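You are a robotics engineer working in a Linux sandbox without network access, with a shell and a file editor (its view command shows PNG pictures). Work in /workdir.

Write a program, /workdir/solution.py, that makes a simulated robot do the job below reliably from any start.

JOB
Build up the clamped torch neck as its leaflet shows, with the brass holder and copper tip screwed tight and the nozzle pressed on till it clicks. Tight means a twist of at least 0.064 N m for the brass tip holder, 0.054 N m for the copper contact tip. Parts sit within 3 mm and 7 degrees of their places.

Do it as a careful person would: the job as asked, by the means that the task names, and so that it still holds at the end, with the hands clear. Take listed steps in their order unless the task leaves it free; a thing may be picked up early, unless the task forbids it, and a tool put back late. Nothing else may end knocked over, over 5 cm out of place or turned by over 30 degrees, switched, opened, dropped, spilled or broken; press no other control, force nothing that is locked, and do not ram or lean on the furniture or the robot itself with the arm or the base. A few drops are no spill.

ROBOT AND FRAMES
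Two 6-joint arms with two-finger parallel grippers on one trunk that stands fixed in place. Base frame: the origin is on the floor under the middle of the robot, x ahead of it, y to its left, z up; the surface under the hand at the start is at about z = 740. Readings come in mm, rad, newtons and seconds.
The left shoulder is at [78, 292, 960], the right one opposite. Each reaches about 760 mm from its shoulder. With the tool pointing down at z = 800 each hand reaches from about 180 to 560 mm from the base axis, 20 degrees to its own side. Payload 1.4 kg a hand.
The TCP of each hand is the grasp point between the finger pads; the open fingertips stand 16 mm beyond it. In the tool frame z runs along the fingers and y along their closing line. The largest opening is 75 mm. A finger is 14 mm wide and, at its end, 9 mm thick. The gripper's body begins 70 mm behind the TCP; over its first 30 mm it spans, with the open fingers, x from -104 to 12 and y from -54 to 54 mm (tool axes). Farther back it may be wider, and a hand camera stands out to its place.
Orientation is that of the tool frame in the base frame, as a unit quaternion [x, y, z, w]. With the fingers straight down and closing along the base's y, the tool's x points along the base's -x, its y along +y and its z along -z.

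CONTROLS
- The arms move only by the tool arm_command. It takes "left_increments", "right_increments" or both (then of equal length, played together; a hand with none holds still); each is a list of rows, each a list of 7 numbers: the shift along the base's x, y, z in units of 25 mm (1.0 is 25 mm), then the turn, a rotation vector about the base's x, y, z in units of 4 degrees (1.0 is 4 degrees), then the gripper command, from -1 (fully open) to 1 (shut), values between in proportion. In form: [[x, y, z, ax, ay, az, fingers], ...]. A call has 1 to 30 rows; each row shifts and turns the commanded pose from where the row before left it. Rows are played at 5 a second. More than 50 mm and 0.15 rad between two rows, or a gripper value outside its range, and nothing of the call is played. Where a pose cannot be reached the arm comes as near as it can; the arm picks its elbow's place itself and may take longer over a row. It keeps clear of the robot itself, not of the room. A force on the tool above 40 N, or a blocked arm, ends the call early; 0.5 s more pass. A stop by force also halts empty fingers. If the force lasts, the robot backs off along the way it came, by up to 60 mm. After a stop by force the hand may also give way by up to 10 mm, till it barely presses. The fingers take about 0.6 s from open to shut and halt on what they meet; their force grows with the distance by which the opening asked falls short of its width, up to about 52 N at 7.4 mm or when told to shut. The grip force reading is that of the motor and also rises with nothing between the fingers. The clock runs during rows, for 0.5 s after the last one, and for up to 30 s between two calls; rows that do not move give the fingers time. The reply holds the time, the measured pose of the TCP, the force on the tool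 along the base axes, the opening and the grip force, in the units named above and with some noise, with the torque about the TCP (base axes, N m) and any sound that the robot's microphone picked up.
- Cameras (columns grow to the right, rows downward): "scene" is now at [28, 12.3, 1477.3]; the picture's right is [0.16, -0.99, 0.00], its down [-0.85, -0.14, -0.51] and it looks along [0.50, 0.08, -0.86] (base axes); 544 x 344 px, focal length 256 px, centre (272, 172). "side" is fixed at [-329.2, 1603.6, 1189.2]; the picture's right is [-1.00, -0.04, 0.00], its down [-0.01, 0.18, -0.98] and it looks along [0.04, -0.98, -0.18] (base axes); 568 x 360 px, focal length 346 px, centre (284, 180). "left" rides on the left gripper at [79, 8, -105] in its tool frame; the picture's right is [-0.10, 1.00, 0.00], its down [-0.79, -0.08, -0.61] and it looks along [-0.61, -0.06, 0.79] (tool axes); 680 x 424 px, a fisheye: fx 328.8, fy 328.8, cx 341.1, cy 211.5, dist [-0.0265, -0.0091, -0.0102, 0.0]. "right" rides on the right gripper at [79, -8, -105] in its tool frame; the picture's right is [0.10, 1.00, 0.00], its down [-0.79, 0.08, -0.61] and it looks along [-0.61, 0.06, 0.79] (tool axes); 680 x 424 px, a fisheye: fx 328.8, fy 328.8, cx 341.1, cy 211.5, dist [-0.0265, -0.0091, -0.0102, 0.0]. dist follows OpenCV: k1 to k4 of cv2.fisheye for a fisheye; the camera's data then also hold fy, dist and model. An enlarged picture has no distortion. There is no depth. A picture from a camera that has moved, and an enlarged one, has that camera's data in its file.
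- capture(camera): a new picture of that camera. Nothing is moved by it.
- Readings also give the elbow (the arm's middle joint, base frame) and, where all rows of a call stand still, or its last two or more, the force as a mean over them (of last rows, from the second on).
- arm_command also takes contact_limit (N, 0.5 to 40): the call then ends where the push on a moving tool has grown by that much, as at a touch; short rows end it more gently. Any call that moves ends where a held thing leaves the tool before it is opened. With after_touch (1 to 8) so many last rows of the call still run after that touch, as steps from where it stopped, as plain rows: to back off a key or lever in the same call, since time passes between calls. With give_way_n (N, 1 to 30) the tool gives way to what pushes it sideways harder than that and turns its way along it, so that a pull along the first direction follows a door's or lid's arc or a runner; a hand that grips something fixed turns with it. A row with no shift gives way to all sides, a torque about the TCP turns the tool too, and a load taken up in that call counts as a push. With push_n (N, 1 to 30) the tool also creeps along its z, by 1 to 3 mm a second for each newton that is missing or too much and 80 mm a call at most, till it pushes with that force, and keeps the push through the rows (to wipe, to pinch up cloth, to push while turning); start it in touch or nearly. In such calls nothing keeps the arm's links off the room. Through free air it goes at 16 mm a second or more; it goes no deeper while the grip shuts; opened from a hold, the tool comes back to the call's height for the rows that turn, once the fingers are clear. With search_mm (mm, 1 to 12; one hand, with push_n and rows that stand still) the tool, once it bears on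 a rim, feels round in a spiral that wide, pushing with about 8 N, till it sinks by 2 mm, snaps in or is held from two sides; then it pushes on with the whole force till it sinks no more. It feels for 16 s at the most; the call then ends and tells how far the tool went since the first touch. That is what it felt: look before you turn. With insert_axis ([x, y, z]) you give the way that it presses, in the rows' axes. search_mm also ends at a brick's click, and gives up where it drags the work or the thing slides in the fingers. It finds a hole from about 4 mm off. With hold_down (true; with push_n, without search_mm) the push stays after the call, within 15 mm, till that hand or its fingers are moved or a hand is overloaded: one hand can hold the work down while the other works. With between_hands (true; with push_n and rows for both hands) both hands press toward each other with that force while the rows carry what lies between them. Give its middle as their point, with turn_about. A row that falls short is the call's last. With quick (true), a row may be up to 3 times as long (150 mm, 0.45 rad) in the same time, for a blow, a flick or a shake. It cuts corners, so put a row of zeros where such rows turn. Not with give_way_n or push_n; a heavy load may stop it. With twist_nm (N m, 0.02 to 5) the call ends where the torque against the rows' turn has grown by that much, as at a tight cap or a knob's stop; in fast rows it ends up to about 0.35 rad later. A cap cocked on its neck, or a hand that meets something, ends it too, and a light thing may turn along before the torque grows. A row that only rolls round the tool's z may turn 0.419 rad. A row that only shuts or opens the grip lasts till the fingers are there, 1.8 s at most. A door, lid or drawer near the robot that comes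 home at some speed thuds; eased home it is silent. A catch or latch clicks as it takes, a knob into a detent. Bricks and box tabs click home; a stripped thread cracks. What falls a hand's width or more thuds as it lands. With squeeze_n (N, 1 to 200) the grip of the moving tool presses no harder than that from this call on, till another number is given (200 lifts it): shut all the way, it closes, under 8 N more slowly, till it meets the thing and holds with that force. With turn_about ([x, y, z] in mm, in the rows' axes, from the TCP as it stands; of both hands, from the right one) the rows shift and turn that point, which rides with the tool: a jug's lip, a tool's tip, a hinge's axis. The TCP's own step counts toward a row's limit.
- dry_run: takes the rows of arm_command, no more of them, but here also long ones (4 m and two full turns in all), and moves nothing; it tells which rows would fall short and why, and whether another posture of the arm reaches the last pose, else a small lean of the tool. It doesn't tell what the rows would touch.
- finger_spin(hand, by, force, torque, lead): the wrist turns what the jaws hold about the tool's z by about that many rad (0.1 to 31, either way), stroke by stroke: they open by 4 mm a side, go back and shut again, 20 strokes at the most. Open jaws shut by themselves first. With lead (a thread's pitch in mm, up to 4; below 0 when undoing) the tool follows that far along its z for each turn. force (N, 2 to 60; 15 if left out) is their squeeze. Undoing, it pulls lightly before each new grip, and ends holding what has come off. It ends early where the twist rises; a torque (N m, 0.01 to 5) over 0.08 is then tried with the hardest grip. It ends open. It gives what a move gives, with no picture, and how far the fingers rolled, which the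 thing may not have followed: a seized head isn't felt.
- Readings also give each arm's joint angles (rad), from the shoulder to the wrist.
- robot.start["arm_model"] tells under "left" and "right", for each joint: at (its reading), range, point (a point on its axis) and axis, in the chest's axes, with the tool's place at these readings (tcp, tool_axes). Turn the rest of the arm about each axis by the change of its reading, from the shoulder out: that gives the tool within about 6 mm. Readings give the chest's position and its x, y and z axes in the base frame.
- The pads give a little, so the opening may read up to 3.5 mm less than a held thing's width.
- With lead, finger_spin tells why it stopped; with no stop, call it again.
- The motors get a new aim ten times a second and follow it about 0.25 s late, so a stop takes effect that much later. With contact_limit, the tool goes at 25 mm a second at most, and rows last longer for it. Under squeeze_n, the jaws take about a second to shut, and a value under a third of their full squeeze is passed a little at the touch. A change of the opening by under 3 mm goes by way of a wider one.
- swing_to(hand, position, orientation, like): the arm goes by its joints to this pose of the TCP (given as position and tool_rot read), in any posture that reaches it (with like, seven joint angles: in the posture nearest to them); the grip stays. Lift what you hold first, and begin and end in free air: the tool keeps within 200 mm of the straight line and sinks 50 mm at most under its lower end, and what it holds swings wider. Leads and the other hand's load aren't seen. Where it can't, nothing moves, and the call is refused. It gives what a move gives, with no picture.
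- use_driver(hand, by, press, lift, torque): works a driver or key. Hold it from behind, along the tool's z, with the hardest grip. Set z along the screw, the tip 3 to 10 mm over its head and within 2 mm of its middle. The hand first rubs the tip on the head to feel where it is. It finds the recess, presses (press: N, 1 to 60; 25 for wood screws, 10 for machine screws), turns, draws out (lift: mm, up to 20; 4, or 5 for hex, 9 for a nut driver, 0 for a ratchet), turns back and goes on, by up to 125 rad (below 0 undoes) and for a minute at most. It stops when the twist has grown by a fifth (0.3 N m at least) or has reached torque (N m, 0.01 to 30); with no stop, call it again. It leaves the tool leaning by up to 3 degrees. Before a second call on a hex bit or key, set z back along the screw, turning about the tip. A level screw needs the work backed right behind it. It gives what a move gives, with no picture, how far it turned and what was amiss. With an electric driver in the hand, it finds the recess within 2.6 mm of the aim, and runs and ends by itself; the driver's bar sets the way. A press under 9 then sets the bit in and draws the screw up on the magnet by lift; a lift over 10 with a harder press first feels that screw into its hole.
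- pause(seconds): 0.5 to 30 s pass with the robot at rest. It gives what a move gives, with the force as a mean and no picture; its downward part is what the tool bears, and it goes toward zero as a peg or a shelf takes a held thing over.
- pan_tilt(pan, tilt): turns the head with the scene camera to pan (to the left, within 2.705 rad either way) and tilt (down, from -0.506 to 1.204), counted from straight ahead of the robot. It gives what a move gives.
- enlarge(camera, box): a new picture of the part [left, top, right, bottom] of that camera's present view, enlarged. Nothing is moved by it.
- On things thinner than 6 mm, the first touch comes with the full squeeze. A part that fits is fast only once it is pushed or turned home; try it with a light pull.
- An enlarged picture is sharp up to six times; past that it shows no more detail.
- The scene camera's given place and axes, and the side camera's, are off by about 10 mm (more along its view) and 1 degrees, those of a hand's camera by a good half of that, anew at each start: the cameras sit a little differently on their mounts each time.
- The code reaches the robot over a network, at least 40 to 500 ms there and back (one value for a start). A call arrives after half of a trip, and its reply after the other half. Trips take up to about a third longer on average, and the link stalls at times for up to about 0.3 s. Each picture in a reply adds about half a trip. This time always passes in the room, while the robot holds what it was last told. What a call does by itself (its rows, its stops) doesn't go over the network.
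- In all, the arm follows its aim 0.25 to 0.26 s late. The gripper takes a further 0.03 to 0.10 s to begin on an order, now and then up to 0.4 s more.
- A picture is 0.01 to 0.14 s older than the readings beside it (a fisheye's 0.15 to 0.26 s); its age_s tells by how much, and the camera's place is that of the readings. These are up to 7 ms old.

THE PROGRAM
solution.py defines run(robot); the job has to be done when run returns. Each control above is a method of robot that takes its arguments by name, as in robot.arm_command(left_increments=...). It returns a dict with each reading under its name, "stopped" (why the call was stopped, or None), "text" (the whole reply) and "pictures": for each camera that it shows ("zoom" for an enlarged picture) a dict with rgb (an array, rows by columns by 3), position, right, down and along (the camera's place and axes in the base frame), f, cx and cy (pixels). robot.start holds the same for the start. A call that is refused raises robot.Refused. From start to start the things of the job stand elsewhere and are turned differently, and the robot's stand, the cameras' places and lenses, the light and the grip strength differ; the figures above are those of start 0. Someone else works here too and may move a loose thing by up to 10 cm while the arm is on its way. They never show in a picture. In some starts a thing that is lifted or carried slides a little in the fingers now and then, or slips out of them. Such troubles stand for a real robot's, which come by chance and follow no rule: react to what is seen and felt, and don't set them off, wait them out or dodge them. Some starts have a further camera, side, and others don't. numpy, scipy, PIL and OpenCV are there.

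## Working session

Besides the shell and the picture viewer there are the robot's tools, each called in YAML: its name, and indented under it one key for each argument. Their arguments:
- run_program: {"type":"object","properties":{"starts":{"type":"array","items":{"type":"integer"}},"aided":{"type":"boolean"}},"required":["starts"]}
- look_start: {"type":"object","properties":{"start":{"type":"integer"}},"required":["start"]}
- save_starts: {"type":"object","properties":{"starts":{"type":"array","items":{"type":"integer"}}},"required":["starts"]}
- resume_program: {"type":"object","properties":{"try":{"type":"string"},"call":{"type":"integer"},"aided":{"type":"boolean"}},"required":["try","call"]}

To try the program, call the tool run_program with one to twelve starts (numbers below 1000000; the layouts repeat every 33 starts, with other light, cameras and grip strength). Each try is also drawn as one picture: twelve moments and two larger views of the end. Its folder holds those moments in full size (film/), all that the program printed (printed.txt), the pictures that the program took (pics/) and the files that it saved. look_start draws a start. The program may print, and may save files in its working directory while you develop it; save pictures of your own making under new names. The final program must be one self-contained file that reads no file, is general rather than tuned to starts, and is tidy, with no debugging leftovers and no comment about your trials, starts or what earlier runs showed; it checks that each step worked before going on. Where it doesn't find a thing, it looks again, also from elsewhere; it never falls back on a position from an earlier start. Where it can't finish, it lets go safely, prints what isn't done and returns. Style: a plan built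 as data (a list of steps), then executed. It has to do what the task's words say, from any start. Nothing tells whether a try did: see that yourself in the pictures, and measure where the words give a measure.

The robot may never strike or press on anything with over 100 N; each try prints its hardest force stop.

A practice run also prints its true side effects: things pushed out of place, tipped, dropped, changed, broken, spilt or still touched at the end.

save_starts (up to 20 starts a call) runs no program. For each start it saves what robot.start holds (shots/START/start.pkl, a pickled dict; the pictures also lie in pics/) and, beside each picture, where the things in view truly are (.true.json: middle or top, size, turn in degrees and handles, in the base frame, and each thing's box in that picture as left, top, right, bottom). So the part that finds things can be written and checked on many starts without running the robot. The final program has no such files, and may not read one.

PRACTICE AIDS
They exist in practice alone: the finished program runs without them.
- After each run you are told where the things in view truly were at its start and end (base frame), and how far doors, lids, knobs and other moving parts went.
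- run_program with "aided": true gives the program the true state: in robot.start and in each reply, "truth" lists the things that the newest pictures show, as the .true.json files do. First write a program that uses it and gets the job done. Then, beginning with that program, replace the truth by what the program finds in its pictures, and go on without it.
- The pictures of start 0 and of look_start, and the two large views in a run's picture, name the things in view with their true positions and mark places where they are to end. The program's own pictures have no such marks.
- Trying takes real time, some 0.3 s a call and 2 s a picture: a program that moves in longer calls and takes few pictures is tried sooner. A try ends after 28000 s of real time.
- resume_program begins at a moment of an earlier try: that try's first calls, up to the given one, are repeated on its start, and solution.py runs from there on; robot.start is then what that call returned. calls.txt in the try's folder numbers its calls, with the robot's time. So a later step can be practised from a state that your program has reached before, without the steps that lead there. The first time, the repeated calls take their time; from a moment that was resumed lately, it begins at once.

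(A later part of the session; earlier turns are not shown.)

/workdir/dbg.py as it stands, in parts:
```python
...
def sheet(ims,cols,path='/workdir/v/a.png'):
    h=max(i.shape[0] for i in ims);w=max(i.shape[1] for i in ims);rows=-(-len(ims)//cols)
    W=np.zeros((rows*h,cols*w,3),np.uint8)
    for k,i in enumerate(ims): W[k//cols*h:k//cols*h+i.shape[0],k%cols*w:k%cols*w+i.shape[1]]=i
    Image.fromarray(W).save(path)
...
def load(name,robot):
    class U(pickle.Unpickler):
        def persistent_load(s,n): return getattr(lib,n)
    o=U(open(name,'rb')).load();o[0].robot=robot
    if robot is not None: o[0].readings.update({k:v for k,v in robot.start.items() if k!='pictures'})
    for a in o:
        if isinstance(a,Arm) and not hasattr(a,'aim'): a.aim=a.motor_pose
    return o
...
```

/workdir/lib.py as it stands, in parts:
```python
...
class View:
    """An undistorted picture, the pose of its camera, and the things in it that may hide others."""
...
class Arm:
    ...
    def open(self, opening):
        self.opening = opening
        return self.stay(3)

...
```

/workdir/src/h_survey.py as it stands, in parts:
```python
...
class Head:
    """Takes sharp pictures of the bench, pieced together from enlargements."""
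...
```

View /workdir/v/a.png

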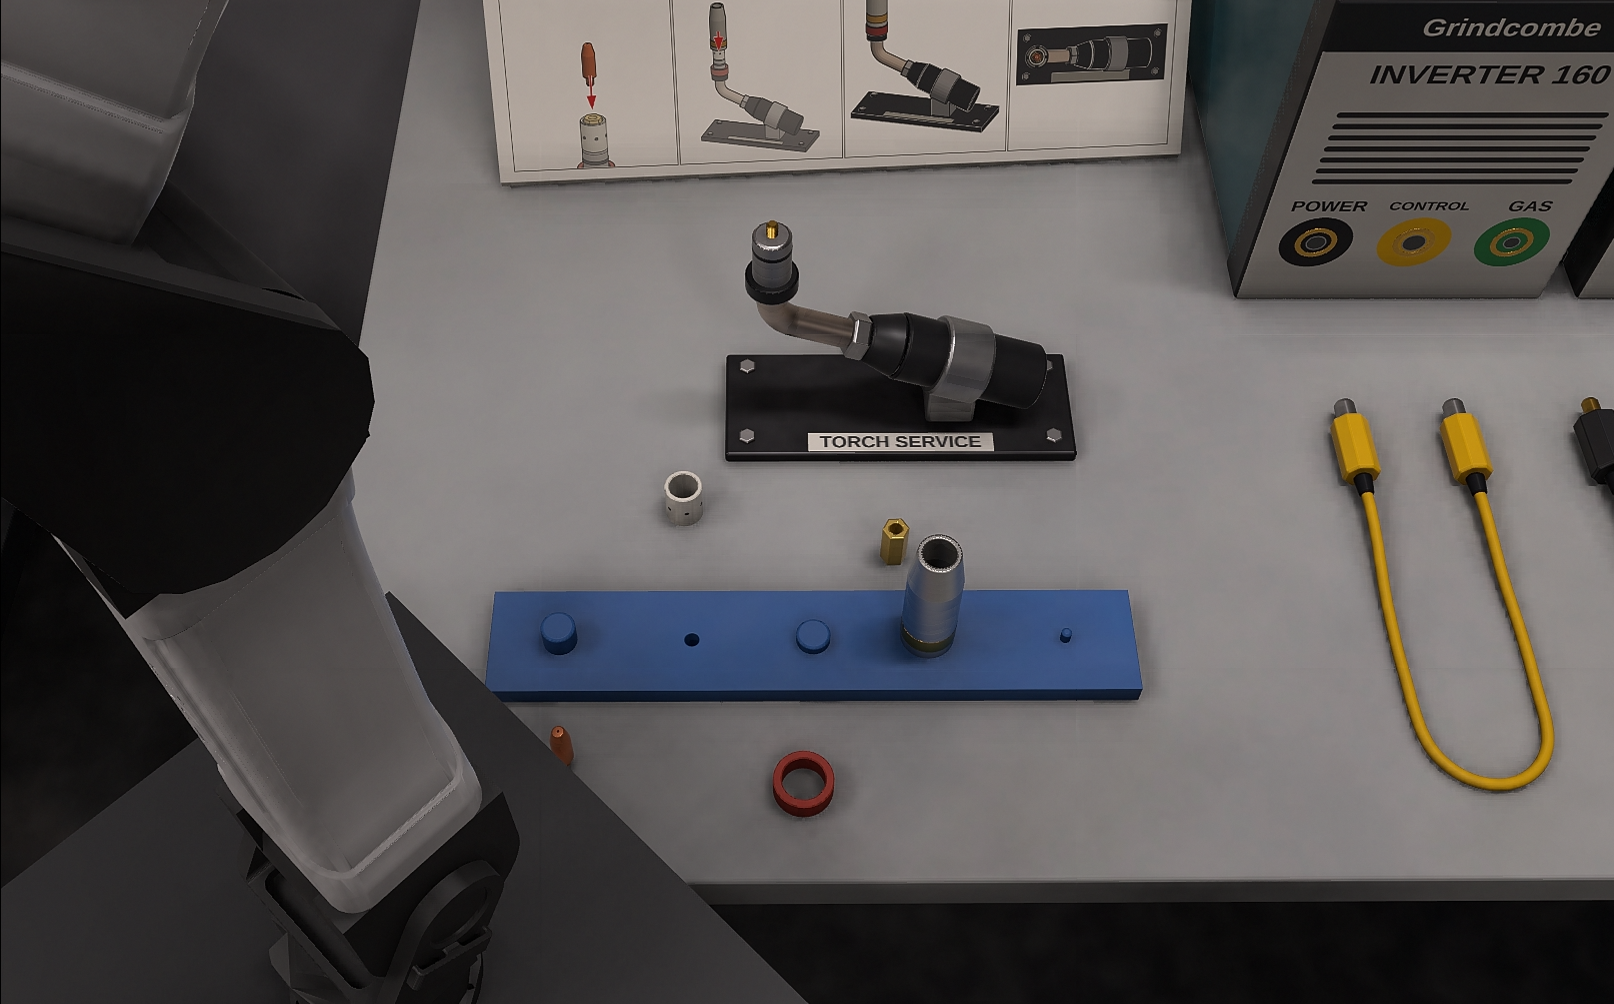

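run_program:
  starts: [0,1,2,3,5,6,8,9,10,11,12,13]
  aided: true

```text
start 0: the program ran to its end; ended at 13 s after 16 calls; force stops 0; side effects: none; picture: runs/031_start0/film.png
truly, at the start (base frame, mm): insulator ring middle [408.0, 93.0, 746.0], turned -136.0 degrees; gas diffuser middle [459.0, 75.0, 752.0], turned -45.0 degrees; brass tip holder middle [443.0, -22.0, 765.0], turned -133.0 degrees; copper contact tip middle [357.0, -93.0, 757.0], turned 73.0 degrees; conical nozzle middle [393.0, 172.0, 778.0], turned 147.0 degrees; yellow control lead middle [407.0, -370.0, 745.0]; blue peg board middle [421.0, -129.0, 753.0], turned -94.0 degrees; yellow plug middle [523.0, -340.0, 749.0], turned -90.0 degrees; black power lead middle [408.0, -505.0, 746.0]; yellow plug middle [523.0, -400.0, 749.0], turned -90.0 degrees; black plug middle [523.0, -475.0, 751.0], turned -90.0 degrees; black plug middle [523.0, -535.0, 751.0], turned -90.0 degrees
truly, at the end (base frame, mm): insulator ring middle [408.0, 93.0, 746.0], turned -136.0 degrees; gas diffuser middle [459.0, 75.0, 752.0], turned -45.0 degrees; brass tip holder middle [443.0, -22.0, 765.0], turned -133.0 degrees; copper contact tip middle [357.0, -93.0, 757.0], turned 73.0 degrees; conical nozzle middle [393.0, 172.0, 778.0], turned 147.0 degrees

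start 1: the program ran to its end; ended at 13 s after 13 calls; force stops 0; side effects: none; picture: runs/031_start1/film.png
truly, at the start (base frame, mm): insulator ring middle [404.0, 42.0, 758.0], turned -78.0 degrees; gas diffuser middle [493.0, 102.0, 752.0], turned -126.0 degrees; brass tip holder middle [356.0, 111.0, 753.0], turned 148.0 degrees; copper contact tip middle [354.0, -200.0, 757.0], turned -112.0 degrees; conical nozzle middle [385.0, 270.0, 778.0], turned 110.0 degrees; yellow control lead middle [407.0, -270.0, 745.0]; black power lead middle [408.0, -405.0, 746.0]; yellow plug middle [523.0, -300.0, 749.0], turned -90.0 degrees; yellow plug middle [523.0, -240.0, 749.0], turned -90.0 degrees; black plug middle [523.0, -375.0, 751.0], turned -90.0 degrees; black plug middle [523.0, -435.0, 751.0], turned -90.0 degrees; red plug middle [523.0, -510.0, 748.0], turned -90.0 degrees; blue peg board middle [427.0, 70.0, 753.0], turned -88.0 degrees
truly, at the end (base frame, mm): insulator ring middle [404.0, 42.0, 758.0], turned -78.0 degrees; gas diffuser middle [493.0, 102.0, 752.0], turned -126.0 degrees; brass tip holder middle [356.0, 111.0, 753.0], turned 148.0 degrees; copper contact tip middle [354.0, -200.0, 757.0], turned -112.0 degrees; conical nozzle middle [385.0, 270.0, 778.0], turned 110.0 degrees

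start 2: the program ran to its end; ended at 15 s after 16 calls; force stops 0; side effects: none; picture: runs/031_start2/film.png
truly, at the start (base frame, mm): insulator ring middle [322.0, 7.0, 746.0], turned 49.0 degrees; gas diffuser middle [448.0, -128.0, 752.0], turned -61.0 degrees; brass tip holder middle [483.0, -89.0, 753.0], turned -92.0 degrees; copper contact tip middle [322.0, 208.0, 757.0], turned 84.0 degrees; conical nozzle middle [470.0, 28.0, 778.0], turned 122.0 degrees; blue peg board middle [404.0, 39.0, 753.0], turned -90.0 degrees; black power lead middle [408.0, -405.0, 746.0]; yellow control lead middle [407.0, -270.0, 745.0]; black plug middle [523.0, -435.0, 751.0], turned -90.0 degrees; red plug middle [523.0, -510.0, 748.0], turned -90.0 degrees; black plug middle [523.0, -375.0, 751.0], turned -90.0 degrees; yellow plug middle [523.0, -300.0, 749.0], turned -90.0 degrees; yellow plug middle [523.0, -240.0, 749.0], turned -90.0 degrees
truly, at the end (base frame, mm): insulator ring middle [322.0, 7.0, 746.0], turned 49.0 degrees; gas diffuser middle [448.0, -128.0, 752.0], turned -61.0 degrees; brass tip holder middle [483.0, -89.0, 753.0], turned -92.0 degrees; copper contact tip middle [322.0, 208.0, 757.0], turned 84.0 degrees; conical nozzle middle [470.0, 28.0, 778.0], turned 122.0 degrees

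start 3: the program ran to its end; ended at 12 s after 13 calls; force stops 0; side effects: none; picture: runs/031_start3/film.png
truly, at the start (base frame, mm): insulator ring middle [345.0, -116.0, 746.0], turned 172.0 degrees; gas diffuser middle [326.0, 32.0, 752.0], turned -40.0 degrees; brass tip holder middle [494.0, -77.0, 753.0], turned 115.0 degrees; copper contact tip middle [362.0, -170.0, 757.0], turned 173.0 degrees; conical nozzle middle [486.0, 16.0, 778.0], turned -179.0 degrees; yellow control lead middle [407.0, -370.0, 745.0]; yellow plug middle [523.0, -340.0, 749.0], turned -90.0 degrees; black power lead middle [408.0, -505.0, 746.0]; yellow plug middle [523.0, -400.0, 749.0], turned -90.0 degrees; blue peg board middle [455.0, -63.0, 753.0], turned -80.0 degrees; black plug middle [523.0, -475.0, 751.0], turned -90.0 degrees; black plug middle [523.0, -535.0, 751.0], turned -90.0 degrees
truly, at the end (base frame, mm): insulator ring middle [345.0, -116.0, 746.0], turned 172.0 degrees; gas diffuser middle [326.0, 32.0, 752.0], turned -40.0 degrees; brass tip holder middle [494.0, -77.0, 753.0], turned 115.0 degrees; copper contact tip middle [362.0, -170.0, 757.0], turned 173.0 degrees; conical nozzle middle [486.0, 16.0, 778.0], turned -179.0 degrees

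start 5: the program ran to its end; ended at 15 s after 16 calls; force stops 0; side effects: none; picture: runs/031_start5/film.png
truly, at the start (base frame, mm): insulator ring middle [492.0, 225.0, 746.0], turned -125.0 degrees; gas diffuser middle [492.0, 44.0, 752.0], turned 151.0 degrees; brass tip holder middle [462.0, 100.0, 753.0], turned -180.0 degrees; copper contact tip middle [441.0, -86.0, 757.0], turned 150.0 degrees; conical nozzle middle [319.0, 116.0, 778.0], turned 14.0 degrees; blue peg board middle [406.0, 155.0, 753.0], turned -90.0 degrees; yellow control lead middle [407.0, -170.0, 745.0]; yellow plug middle [523.0, -140.0, 749.0], turned -90.0 degrees; black power lead middle [408.0, -305.0, 746.0]; yellow plug middle [523.0, -200.0, 749.0], turned -90.0 degrees; black plug middle [523.0, -275.0, 751.0], turned -90.0 degrees
truly, at the end (base frame, mm): insulator ring middle [492.0, 225.0, 746.0], turned -125.0 degrees; gas diffuser middle [492.0, 44.0, 752.0], turned 151.0 degrees; brass tip holder middle [462.0, 100.0, 753.0], turned -180.0 degrees; copper contact tip middle [441.0, -86.0, 757.0], turned 150.0 degrees; conical nozzle middle [319.0, 116.0, 778.0], turned 14.0 degrees

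start 6: the program ran to its end; ended at 14 s after 13 calls; force stops 0; side effects: none; picture: runs/031_start6/film.png
truly, at the start (base frame, mm): insulator ring middle [357.0, -151.0, 754.0], turned -169.0 degrees; gas diffuser middle [309.0, 69.0, 752.0], turned -8.0 degrees; brass tip holder middle [424.0, 60.0, 753.0], turned -175.0 degrees; copper contact tip middle [339.0, -254.0, 757.0], turned 88.0 degrees; conical nozzle middle [284.0, 152.0, 778.0], turned -40.0 degrees; yellow control lead middle [357.0, -320.0, 745.0]; blue peg board middle [368.0, 16.0, 753.0], turned -92.0 degrees; yellow plug middle [473.0, -290.0, 749.0], turned -90.0 degrees; yellow plug middle [473.0, -350.0, 749.0], turned -90.0 degrees; black power lead middle [358.0, -455.0, 746.0]; black plug middle [473.0, -425.0, 751.0], turned -90.0 degrees; black plug middle [473.0, -485.0, 751.0], turned -90.0 degrees
truly, at the end (base frame, mm): insulator ring middle [357.0, -151.0, 754.0], turned -169.0 degrees; gas diffuser middle [309.0, 69.0, 752.0], turned -8.0 degrees; brass tip holder middle [424.0, 60.0, 753.0], turned -175.0 degrees; copper contact tip middle [339.0, -254.0, 757.0], turned 88.0 degrees; conical nozzle middle [284.0, 152.0, 778.0], turned -40.0 degrees

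start 8: the program ran to its end; ended at 14 s after 17 calls; force stops 0; side effects: none; picture: runs/031_start8/film.png
truly, at the start (base frame, mm): insulator ring middle [401.0, 63.0, 753.0], turned 15.0 degrees; gas diffuser middle [371.0, 44.0, 750.0], turned -130.0 degrees; brass tip holder middle [563.0, 71.0, 753.0], turned -97.0 degrees; copper contact tip middle [291.0, -100.0, 757.0], turned 93.0 degrees; conical nozzle middle [373.0, 113.0, 778.0], turned 114.0 degrees; yellow plug middle [271.0, -257.0, 749.0], turned -135.0 degrees; yellow control lead middle [168.0, -196.0, 745.0]; blue peg board middle [453.0, 71.0, 753.0], turned -128.0 degrees; yellow plug middle [229.0, -299.0, 749.0], turned -135.0 degrees; black plug middle [176.0, -352.0, 751.0], turned -135.0 degrees; leaflet middle [647.0, -212.0, 873.0], turned -116.0 degrees
truly, at the end (base frame, mm): insulator ring middle [401.0, 63.0, 753.0], turned 15.0 degrees; gas diffuser middle [371.0, 44.0, 750.0], turned -130.0 degrees; brass tip holder middle [563.0, 71.0, 753.0], turned -97.0 degrees; copper contact tip middle [291.0, -100.0, 757.0], turned 93.0 degrees; conical nozzle middle [373.0, 113.0, 778.0], turned 114.0 degrees

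start 9: the program ran to its end; ended at 14 s after 13 calls; force stops 0; side effects: none; picture: runs/031_start9/film.png
truly, at the start (base frame, mm): insulator ring middle [339.0, -51.0, 758.0], turned 114.0 degrees; gas diffuser middle [577.0, 103.0, 752.0], turned -148.0 degrees; brass tip holder middle [390.0, -112.0, 753.0], turned 21.0 degrees; copper contact tip middle [337.0, -186.0, 757.0], turned -94.0 degrees; conical nozzle middle [319.0, 43.0, 778.0], turned -48.0 degrees; yellow plug middle [271.0, -257.0, 749.0], turned -135.0 degrees; yellow control lead middle [168.0, -196.0, 745.0]; yellow plug middle [229.0, -299.0, 749.0], turned -135.0 degrees; blue peg board middle [430.0, 58.0, 753.0], turned -136.0 degrees; black plug middle [176.0, -352.0, 751.0], turned -135.0 degrees; black power lead middle [73.0, -292.0, 746.0]; leaflet middle [676.0, -219.0, 873.0], turned -139.0 degrees
truly, at the end (base frame, mm): insulator ring middle [339.0, -51.0, 758.0], turned 114.0 degrees; gas diffuser middle [577.0, 103.0, 752.0], turned -148.0 degrees; brass tip holder middle [390.0, -112.0, 753.0], turned 21.0 degrees; copper contact tip middle [337.0, -186.0, 757.0], turned -94.0 degrees; conical nozzle middle [319.0, 43.0, 778.0], turned -48.0 degrees

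start 10: the program ran to its end; ended at 22 s after 17 calls; force stops 0; side effects: none; picture: runs/031_start10/film.png
truly, at the start (base frame, mm): insulator ring middle [384.0, 208.0, 746.0], turned 117.0 degrees; gas diffuser middle [427.0, -144.0, 752.0], turned 61.0 degrees; brass tip holder middle [446.0, 76.0, 753.0], turned -21.0 degrees; copper contact tip middle [283.0, -128.0, 757.0], turned -67.0 degrees; conical nozzle middle [362.0, -200.0, 778.0], turned 62.0 degrees; blue peg board middle [356.0, 5.0, 753.0], turned -90.0 degrees; yellow control lead middle [357.0, -320.0, 745.0]; yellow plug middle [473.0, -290.0, 749.0], turned -90.0 degrees; yellow plug middle [473.0, -350.0, 749.0], turned -90.0 degrees; black power lead middle [358.0, -455.0, 746.0]; black plug middle [473.0, -425.0, 751.0], turned -90.0 degrees
truly, at the end (base frame, mm): insulator ring middle [384.0, 208.0, 746.0], turned 117.0 degrees; gas diffuser middle [427.0, -144.0, 752.0], turned 61.0 degrees; brass tip holder middle [446.0, 76.0, 753.0], turned -21.0 degrees; copper contact tip middle [283.0, -128.0, 757.0], turned -67.0 degrees; conical nozzle middle [362.0, -200.0, 778.0], turned 62.0 degrees

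start 11: the program ran to its end; ended at 14 s after 13 calls; force stops 0; side effects: none; picture: runs/031_start11/film.png
truly, at the start (base frame, mm): insulator ring middle [542.0, 195.0, 746.0], turned -160.0 degrees; gas diffuser middle [397.0, 74.0, 752.0], turned -80.0 degrees; brass tip holder middle [417.0, -107.0, 765.0], turned 86.0 degrees; conical nozzle middle [286.0, -25.0, 778.0], turned -122.0 degrees; yellow control lead middle [238.0, -196.0, 745.0]; blue peg board middle [430.0, -61.0, 753.0], turned -139.0 degrees; yellow plug middle [342.0, -257.0, 749.0], turned -135.0 degrees; yellow plug middle [299.0, -299.0, 749.0], turned -135.0 degrees; black power lead middle [143.0, -292.0, 746.0]; black plug middle [246.0, -352.0, 751.0], turned -135.0 degrees; black plug middle [204.0, -395.0, 751.0], turned -135.0 degrees
truly, at the end (base frame, mm): insulator ring middle [542.0, 195.0, 746.0], turned -160.0 degrees; gas diffuser middle [397.0, 74.0, 752.0], turned -80.0 degrees; brass tip holder middle [417.0, -107.0, 765.0], turned 86.0 degrees; copper contact tip middle [578.0, 140.0, 757.0], turned 17.0 degrees; conical nozzle middle [286.0, -25.0, 778.0], turned -122.0 degrees

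start 12: the program ran to its end; ended at 15 s after 17 calls; force stops 0; side effects: none; picture: runs/031_start12/film.png
truly, at the start (base frame, mm): insulator ring middle [578.0, 41.0, 746.0], turned -51.0 degrees; gas diffuser middle [465.0, -35.0, 752.0], turned -115.0 degrees; brass tip holder middle [336.0, -61.0, 746.0], turned -132.0 degrees; copper contact tip middle [418.0, 0.0, 757.0], turned -154.0 degrees; conical nozzle middle [313.0, 69.0, 778.0], turned -87.0 degrees; yellow control lead middle [168.0, -196.0, 745.0]; blue peg board middle [375.0, 37.0, 753.0], turned -136.0 degrees; yellow plug middle [271.0, -257.0, 749.0], turned -135.0 degrees; yellow plug middle [229.0, -299.0, 749.0], turned -135.0 degrees; black plug middle [176.0, -352.0, 751.0], turned -135.0 degrees; leaflet middle [617.0, -199.0, 873.0], turned -140.0 degrees
truly, at the end (base frame, mm): insulator ring middle [578.0, 41.0, 746.0], turned -51.0 degrees; gas diffuser middle [465.0, -35.0, 752.0], turned -115.0 degrees; brass tip holder middle [336.0, -61.0, 746.0], turned -132.0 degrees; copper contact tip middle [418.0, 0.0, 757.0], turned -154.0 degrees; conical nozzle middle [313.0, 69.0, 778.0], turned -87.0 degrees

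start 13: the program ran to its end; ended at 15 s after 16 calls; force stops 0; side effects: none; picture: runs/031_start13/film.png
truly, at the start (base frame, mm): insulator ring middle [260.0, -447.0, 746.0], turned 162.0 degrees; gas diffuser middle [388.0, -110.0, 752.0], turned -143.0 degrees; brass tip holder middle [525.0, -177.0, 753.0], turned -5.0 degrees; copper contact tip middle [523.0, -245.0, 757.0], turned -134.0 degrees; conical nozzle middle [362.0, -331.0, 778.0], turned 110.0 degrees; yellow plug middle [236.0, -505.0, 749.0], turned -135.0 degrees; yellow control lead middle [132.0, -443.0, 745.0]; blue peg board middle [361.0, -213.0, 753.0], turned -135.0 degrees; yellow plug middle [193.0, -547.0, 749.0], turned -135.0 degrees; black plug middle [140.0, -600.0, 751.0], turned -135.0 degrees; black power lead middle [37.0, -539.0, 746.0]; black plug middle [98.0, -642.0, 751.0], turned -135.0 degrees; leaflet middle [619.0, -490.0, 873.0], turned -136.0 degrees
truly, at the end (base frame, mm): insulator ring middle [260.0, -447.0, 746.0], turned 162.0 degrees; gas diffuser middle [388.0, -110.0, 752.0], turned -143.0 degrees; brass tip holder middle [525.0, -177.0, 753.0], turned -5.0 degrees; copper contact tip middle [523.0, -245.0, 757.0], turned -134.0 degrees; conical nozzle middle [362.0, -331.0, 778.0], turned 110.0 degrees
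```

run_program:
  starts: [14,15,17,18,19]
  aided: true

```text
start 14: the program ran to its end; ended at 15 s after 13 calls; force stops 0; side effects: none; picture: runs/032_start14/film.png
truly, at the start (base frame, mm): insulator ring middle [575.0, 217.0, 746.0], turned 26.0 degrees; gas diffuser middle [311.0, -51.0, 752.0], turned 0.0 degrees; brass tip holder middle [498.0, -65.0, 753.0], turned 174.0 degrees; copper contact tip middle [494.0, 187.0, 757.0], turned 40.0 degrees; conical nozzle middle [379.0, 82.0, 778.0], turned 75.0 degrees; yellow plug middle [342.0, -257.0, 749.0], turned -135.0 degrees; yellow plug middle [299.0, -299.0, 749.0], turned -135.0 degrees; yellow control lead middle [238.0, -196.0, 745.0]; black plug middle [246.0, -352.0, 751.0], turned -135.0 degrees; black plug middle [204.0, -395.0, 751.0], turned -135.0 degrees; black power lead middle [143.0, -292.0, 746.0]; blue peg board middle [467.0, 35.0, 753.0], turned -135.0 degrees; leaflet middle [708.0, -227.0, 873.0], turned -125.0 degrees; red plug middle [151.0, -448.0, 748.0], turned -135.0 degrees
truly, at the end (base frame, mm): insulator ring middle [575.0, 217.0, 746.0], turned 26.0 degrees; gas diffuser middle [311.0, -51.0, 752.0], turned 0.0 degrees; brass tip holder middle [498.0, -65.0, 753.0], turned 174.0 degrees; copper contact tip middle [494.0, 187.0, 757.0], turned 40.0 degrees; conical nozzle middle [379.0, 82.0, 778.0], turned 75.0 degrees

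start 15: the program ran to its end; ended at 17 s after 16 calls; force stops 0; side effects: none; picture: runs/032_start15/film.png
truly, at the start (base frame, mm): insulator ring middle [273.0, -4.0, 746.0], turned 17.0 degrees; gas diffuser middle [443.0, 19.0, 752.0], turned -135.0 degrees; brass tip holder middle [343.0, 18.0, 765.0], turned 85.0 degrees; copper contact tip middle [492.0, 142.0, 757.0], turned -119.0 degrees; conical nozzle middle [409.0, 127.0, 778.0], turned 17.0 degrees; yellow control lead middle [357.0, -270.0, 745.0]; yellow plug middle [473.0, -300.0, 749.0], turned -90.0 degrees; yellow plug middle [473.0, -240.0, 749.0], turned -90.0 degrees; black plug middle [473.0, -375.0, 751.0], turned -90.0 degrees; black power lead middle [358.0, -405.0, 746.0]; black plug middle [473.0, -435.0, 751.0], turned -90.0 degrees; red plug middle [473.0, -510.0, 748.0], turned -90.0 degrees; blue peg board middle [346.0, 60.0, 753.0], turned -87.0 degrees; leaflet middle [675.0, 62.0, 873.0], turned -83.0 degrees
truly, at the end (base frame, mm): insulator ring middle [273.0, -4.0, 746.0], turned 17.0 degrees; gas diffuser middle [443.0, 19.0, 752.0], turned -135.0 degrees; brass tip holder middle [343.0, 18.0, 765.0], turned 85.0 degrees; copper contact tip middle [492.0, 142.0, 757.0], turned -119.0 degrees; conical nozzle middle [409.0, 127.0, 778.0], turned 17.0 degrees

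start 17: the program ran to its end; ended at 15 s after 13 calls; force stops 0; side effects: none; picture: runs/032_start17/film.png
truly, at the start (base frame, mm): insulator ring middle [506.0, -177.0, 746.0], turned 19.0 degrees; gas diffuser middle [355.0, 120.0, 752.0], turned -66.0 degrees; brass tip holder middle [451.0, 83.0, 753.0], turned -19.0 degrees; copper contact tip middle [308.0, -1.0, 757.0], turned 0.0 degrees; conical nozzle middle [353.0, -200.0, 778.0], turned -142.0 degrees; blue peg board middle [406.0, 5.0, 753.0], turned -90.0 degrees; yellow control lead middle [407.0, -320.0, 745.0]; yellow plug middle [523.0, -290.0, 749.0], turned -90.0 degrees; yellow plug middle [523.0, -350.0, 749.0], turned -90.0 degrees; black power lead middle [408.0, -455.0, 746.0]; black plug middle [523.0, -425.0, 751.0], turned -90.0 degrees
truly, at the end (base frame, mm): insulator ring middle [506.0, -177.0, 746.0], turned 19.0 degrees; gas diffuser middle [355.0, 120.0, 752.0], turned -66.0 degrees; brass tip holder middle [451.0, 83.0, 753.0], turned -19.0 degrees; copper contact tip middle [308.0, -1.0, 757.0], turned 0.0 degrees; conical nozzle middle [353.0, -200.0, 778.0], turned -142.0 degrees

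start 18: the program ran to its end; ended at 16 s after 13 calls; force stops 0; side effects: none; picture: runs/032_start18/film.png
truly, at the start (base frame, mm): insulator ring middle [345.0, 268.0, 746.0], turned 146.0 degrees; gas diffuser middle [283.0, -74.0, 752.0], turned -110.0 degrees; brass tip holder middle [341.0, -14.0, 746.0], turned -123.0 degrees; copper contact tip middle [464.0, 254.0, 757.0], turned 114.0 degrees; conical nozzle middle [450.0, 165.0, 778.0], turned 77.0 degrees; black plug middle [473.0, -325.0, 751.0], turned -90.0 degrees; black power lead middle [358.0, -355.0, 746.0]; yellow plug middle [473.0, -250.0, 749.0], turned -90.0 degrees; yellow control lead middle [357.0, -220.0, 745.0]; black plug middle [473.0, -385.0, 751.0], turned -90.0 degrees; yellow plug middle [473.0, -190.0, 749.0], turned -90.0 degrees; red plug middle [473.0, -460.0, 748.0], turned -90.0 degrees; blue peg board middle [383.0, 14.0, 753.0], turned -89.0 degrees
truly, at the end (base frame, mm): insulator ring middle [345.0, 268.0, 746.0], turned 146.0 degrees; gas diffuser middle [283.0, -74.0, 752.0], turned -110.0 degrees; brass tip holder middle [341.0, -14.0, 746.0], turned -123.0 degrees; copper contact tip middle [464.0, 254.0, 757.0], turned 114.0 degrees; conical nozzle middle [450.0, 165.0, 778.0], turned 77.0 degrees

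start 19: the program ran to its end; ended at 15 s after 17 calls; force stops 0; side effects: none; picture: runs/032_start19/film.png
truly, at the start (base frame, mm): insulator ring middle [364.0, 28.0, 746.0], turned 31.0 degrees; gas diffuser middle [410.0, -143.0, 752.0], turned 83.0 degrees; brass tip holder middle [553.0, 55.0, 753.0], turned -130.0 degrees; copper contact tip middle [452.0, 124.0, 757.0], turned -41.0 degrees; conical nozzle middle [519.0, 123.0, 790.0], turned 97.0 degrees; yellow control lead middle [238.0, -196.0, 745.0]; yellow plug middle [342.0, -257.0, 749.0], turned -135.0 degrees; yellow plug middle [299.0, -299.0, 749.0], turned -135.0 degrees; black power lead middle [143.0, -292.0, 746.0]; blue peg board middle [467.0, 35.0, 753.0], turned -135.0 degrees; black plug middle [246.0, -352.0, 751.0], turned -135.0 degrees; black plug middle [204.0, -395.0, 751.0], turned -135.0 degrees; red plug middle [151.0, -448.0, 748.0], turned -135.0 degrees
truly, at the end (base frame, mm): insulator ring middle [364.0, 28.0, 746.0], turned 31.0 degrees; gas diffuser middle [410.0, -143.0, 752.0], turned 83.0 degrees; brass tip holder middle [553.0, 55.0, 753.0], turned -130.0 degrees; copper contact tip middle [452.0, 124.0, 757.0], turned -41.0 degrees; conical nozzle middle [519.0, 123.0, 790.0], turned 97.0 degrees
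```

```bash
cd /workdir
cat >> dbg.py <<'E'
NECKS={0:(558,-25,0),1:(558,75,0),2:(558,75,0),3:(558,-25,0),5:(558,175,0),6:(508,25,0),8:(518,-59,-45),9:(518,-59,-45),10:(508,25,0),11:(589,-59,-45),12:(518,-59,-45),13:(483,-307,-45),14:(589,-59,-45),15:(508,75,0),16:(412,448,45),17:(558,25,0),18:(508,125,0),19:(589,-59,-45)}
def surveys(which=None):
    for n in which or NECKS:
        pics,T=pickle.load(open(sorted(glob.glob(f'/workdir/runs/03[012]_start{n}/survey.pkl'))[-1],'rb'))
        yield n,[View(*p) for p in pics],T
E
python - <<'E'
from dbg import *
ims=[]
for n,V,T in surveys([1,2,3,6,8,9,12,18,19]):
    im=V[2].rgb;print(n,im.shape,round(V[2].f));s=640/im.shape[1];ims.append(cv2.resize(im,None,fx=s,fy=s,interpolation=cv2.INTER_AREA))
sheet(ims,3)
E
```

```text
1 (669, 1614, 3) 1344
2 (1004, 1614, 3) 1464
3 (1004, 1076, 3) 1303
6 (669, 1614, 3) 1327
8 (1339, 1614, 3) 1450
9 (1004, 1076, 3) 1237
12 (1339, 1614, 3) 1268
18 (669, 1614, 3) 1286
19 (1339, 1614, 3) 1484
```

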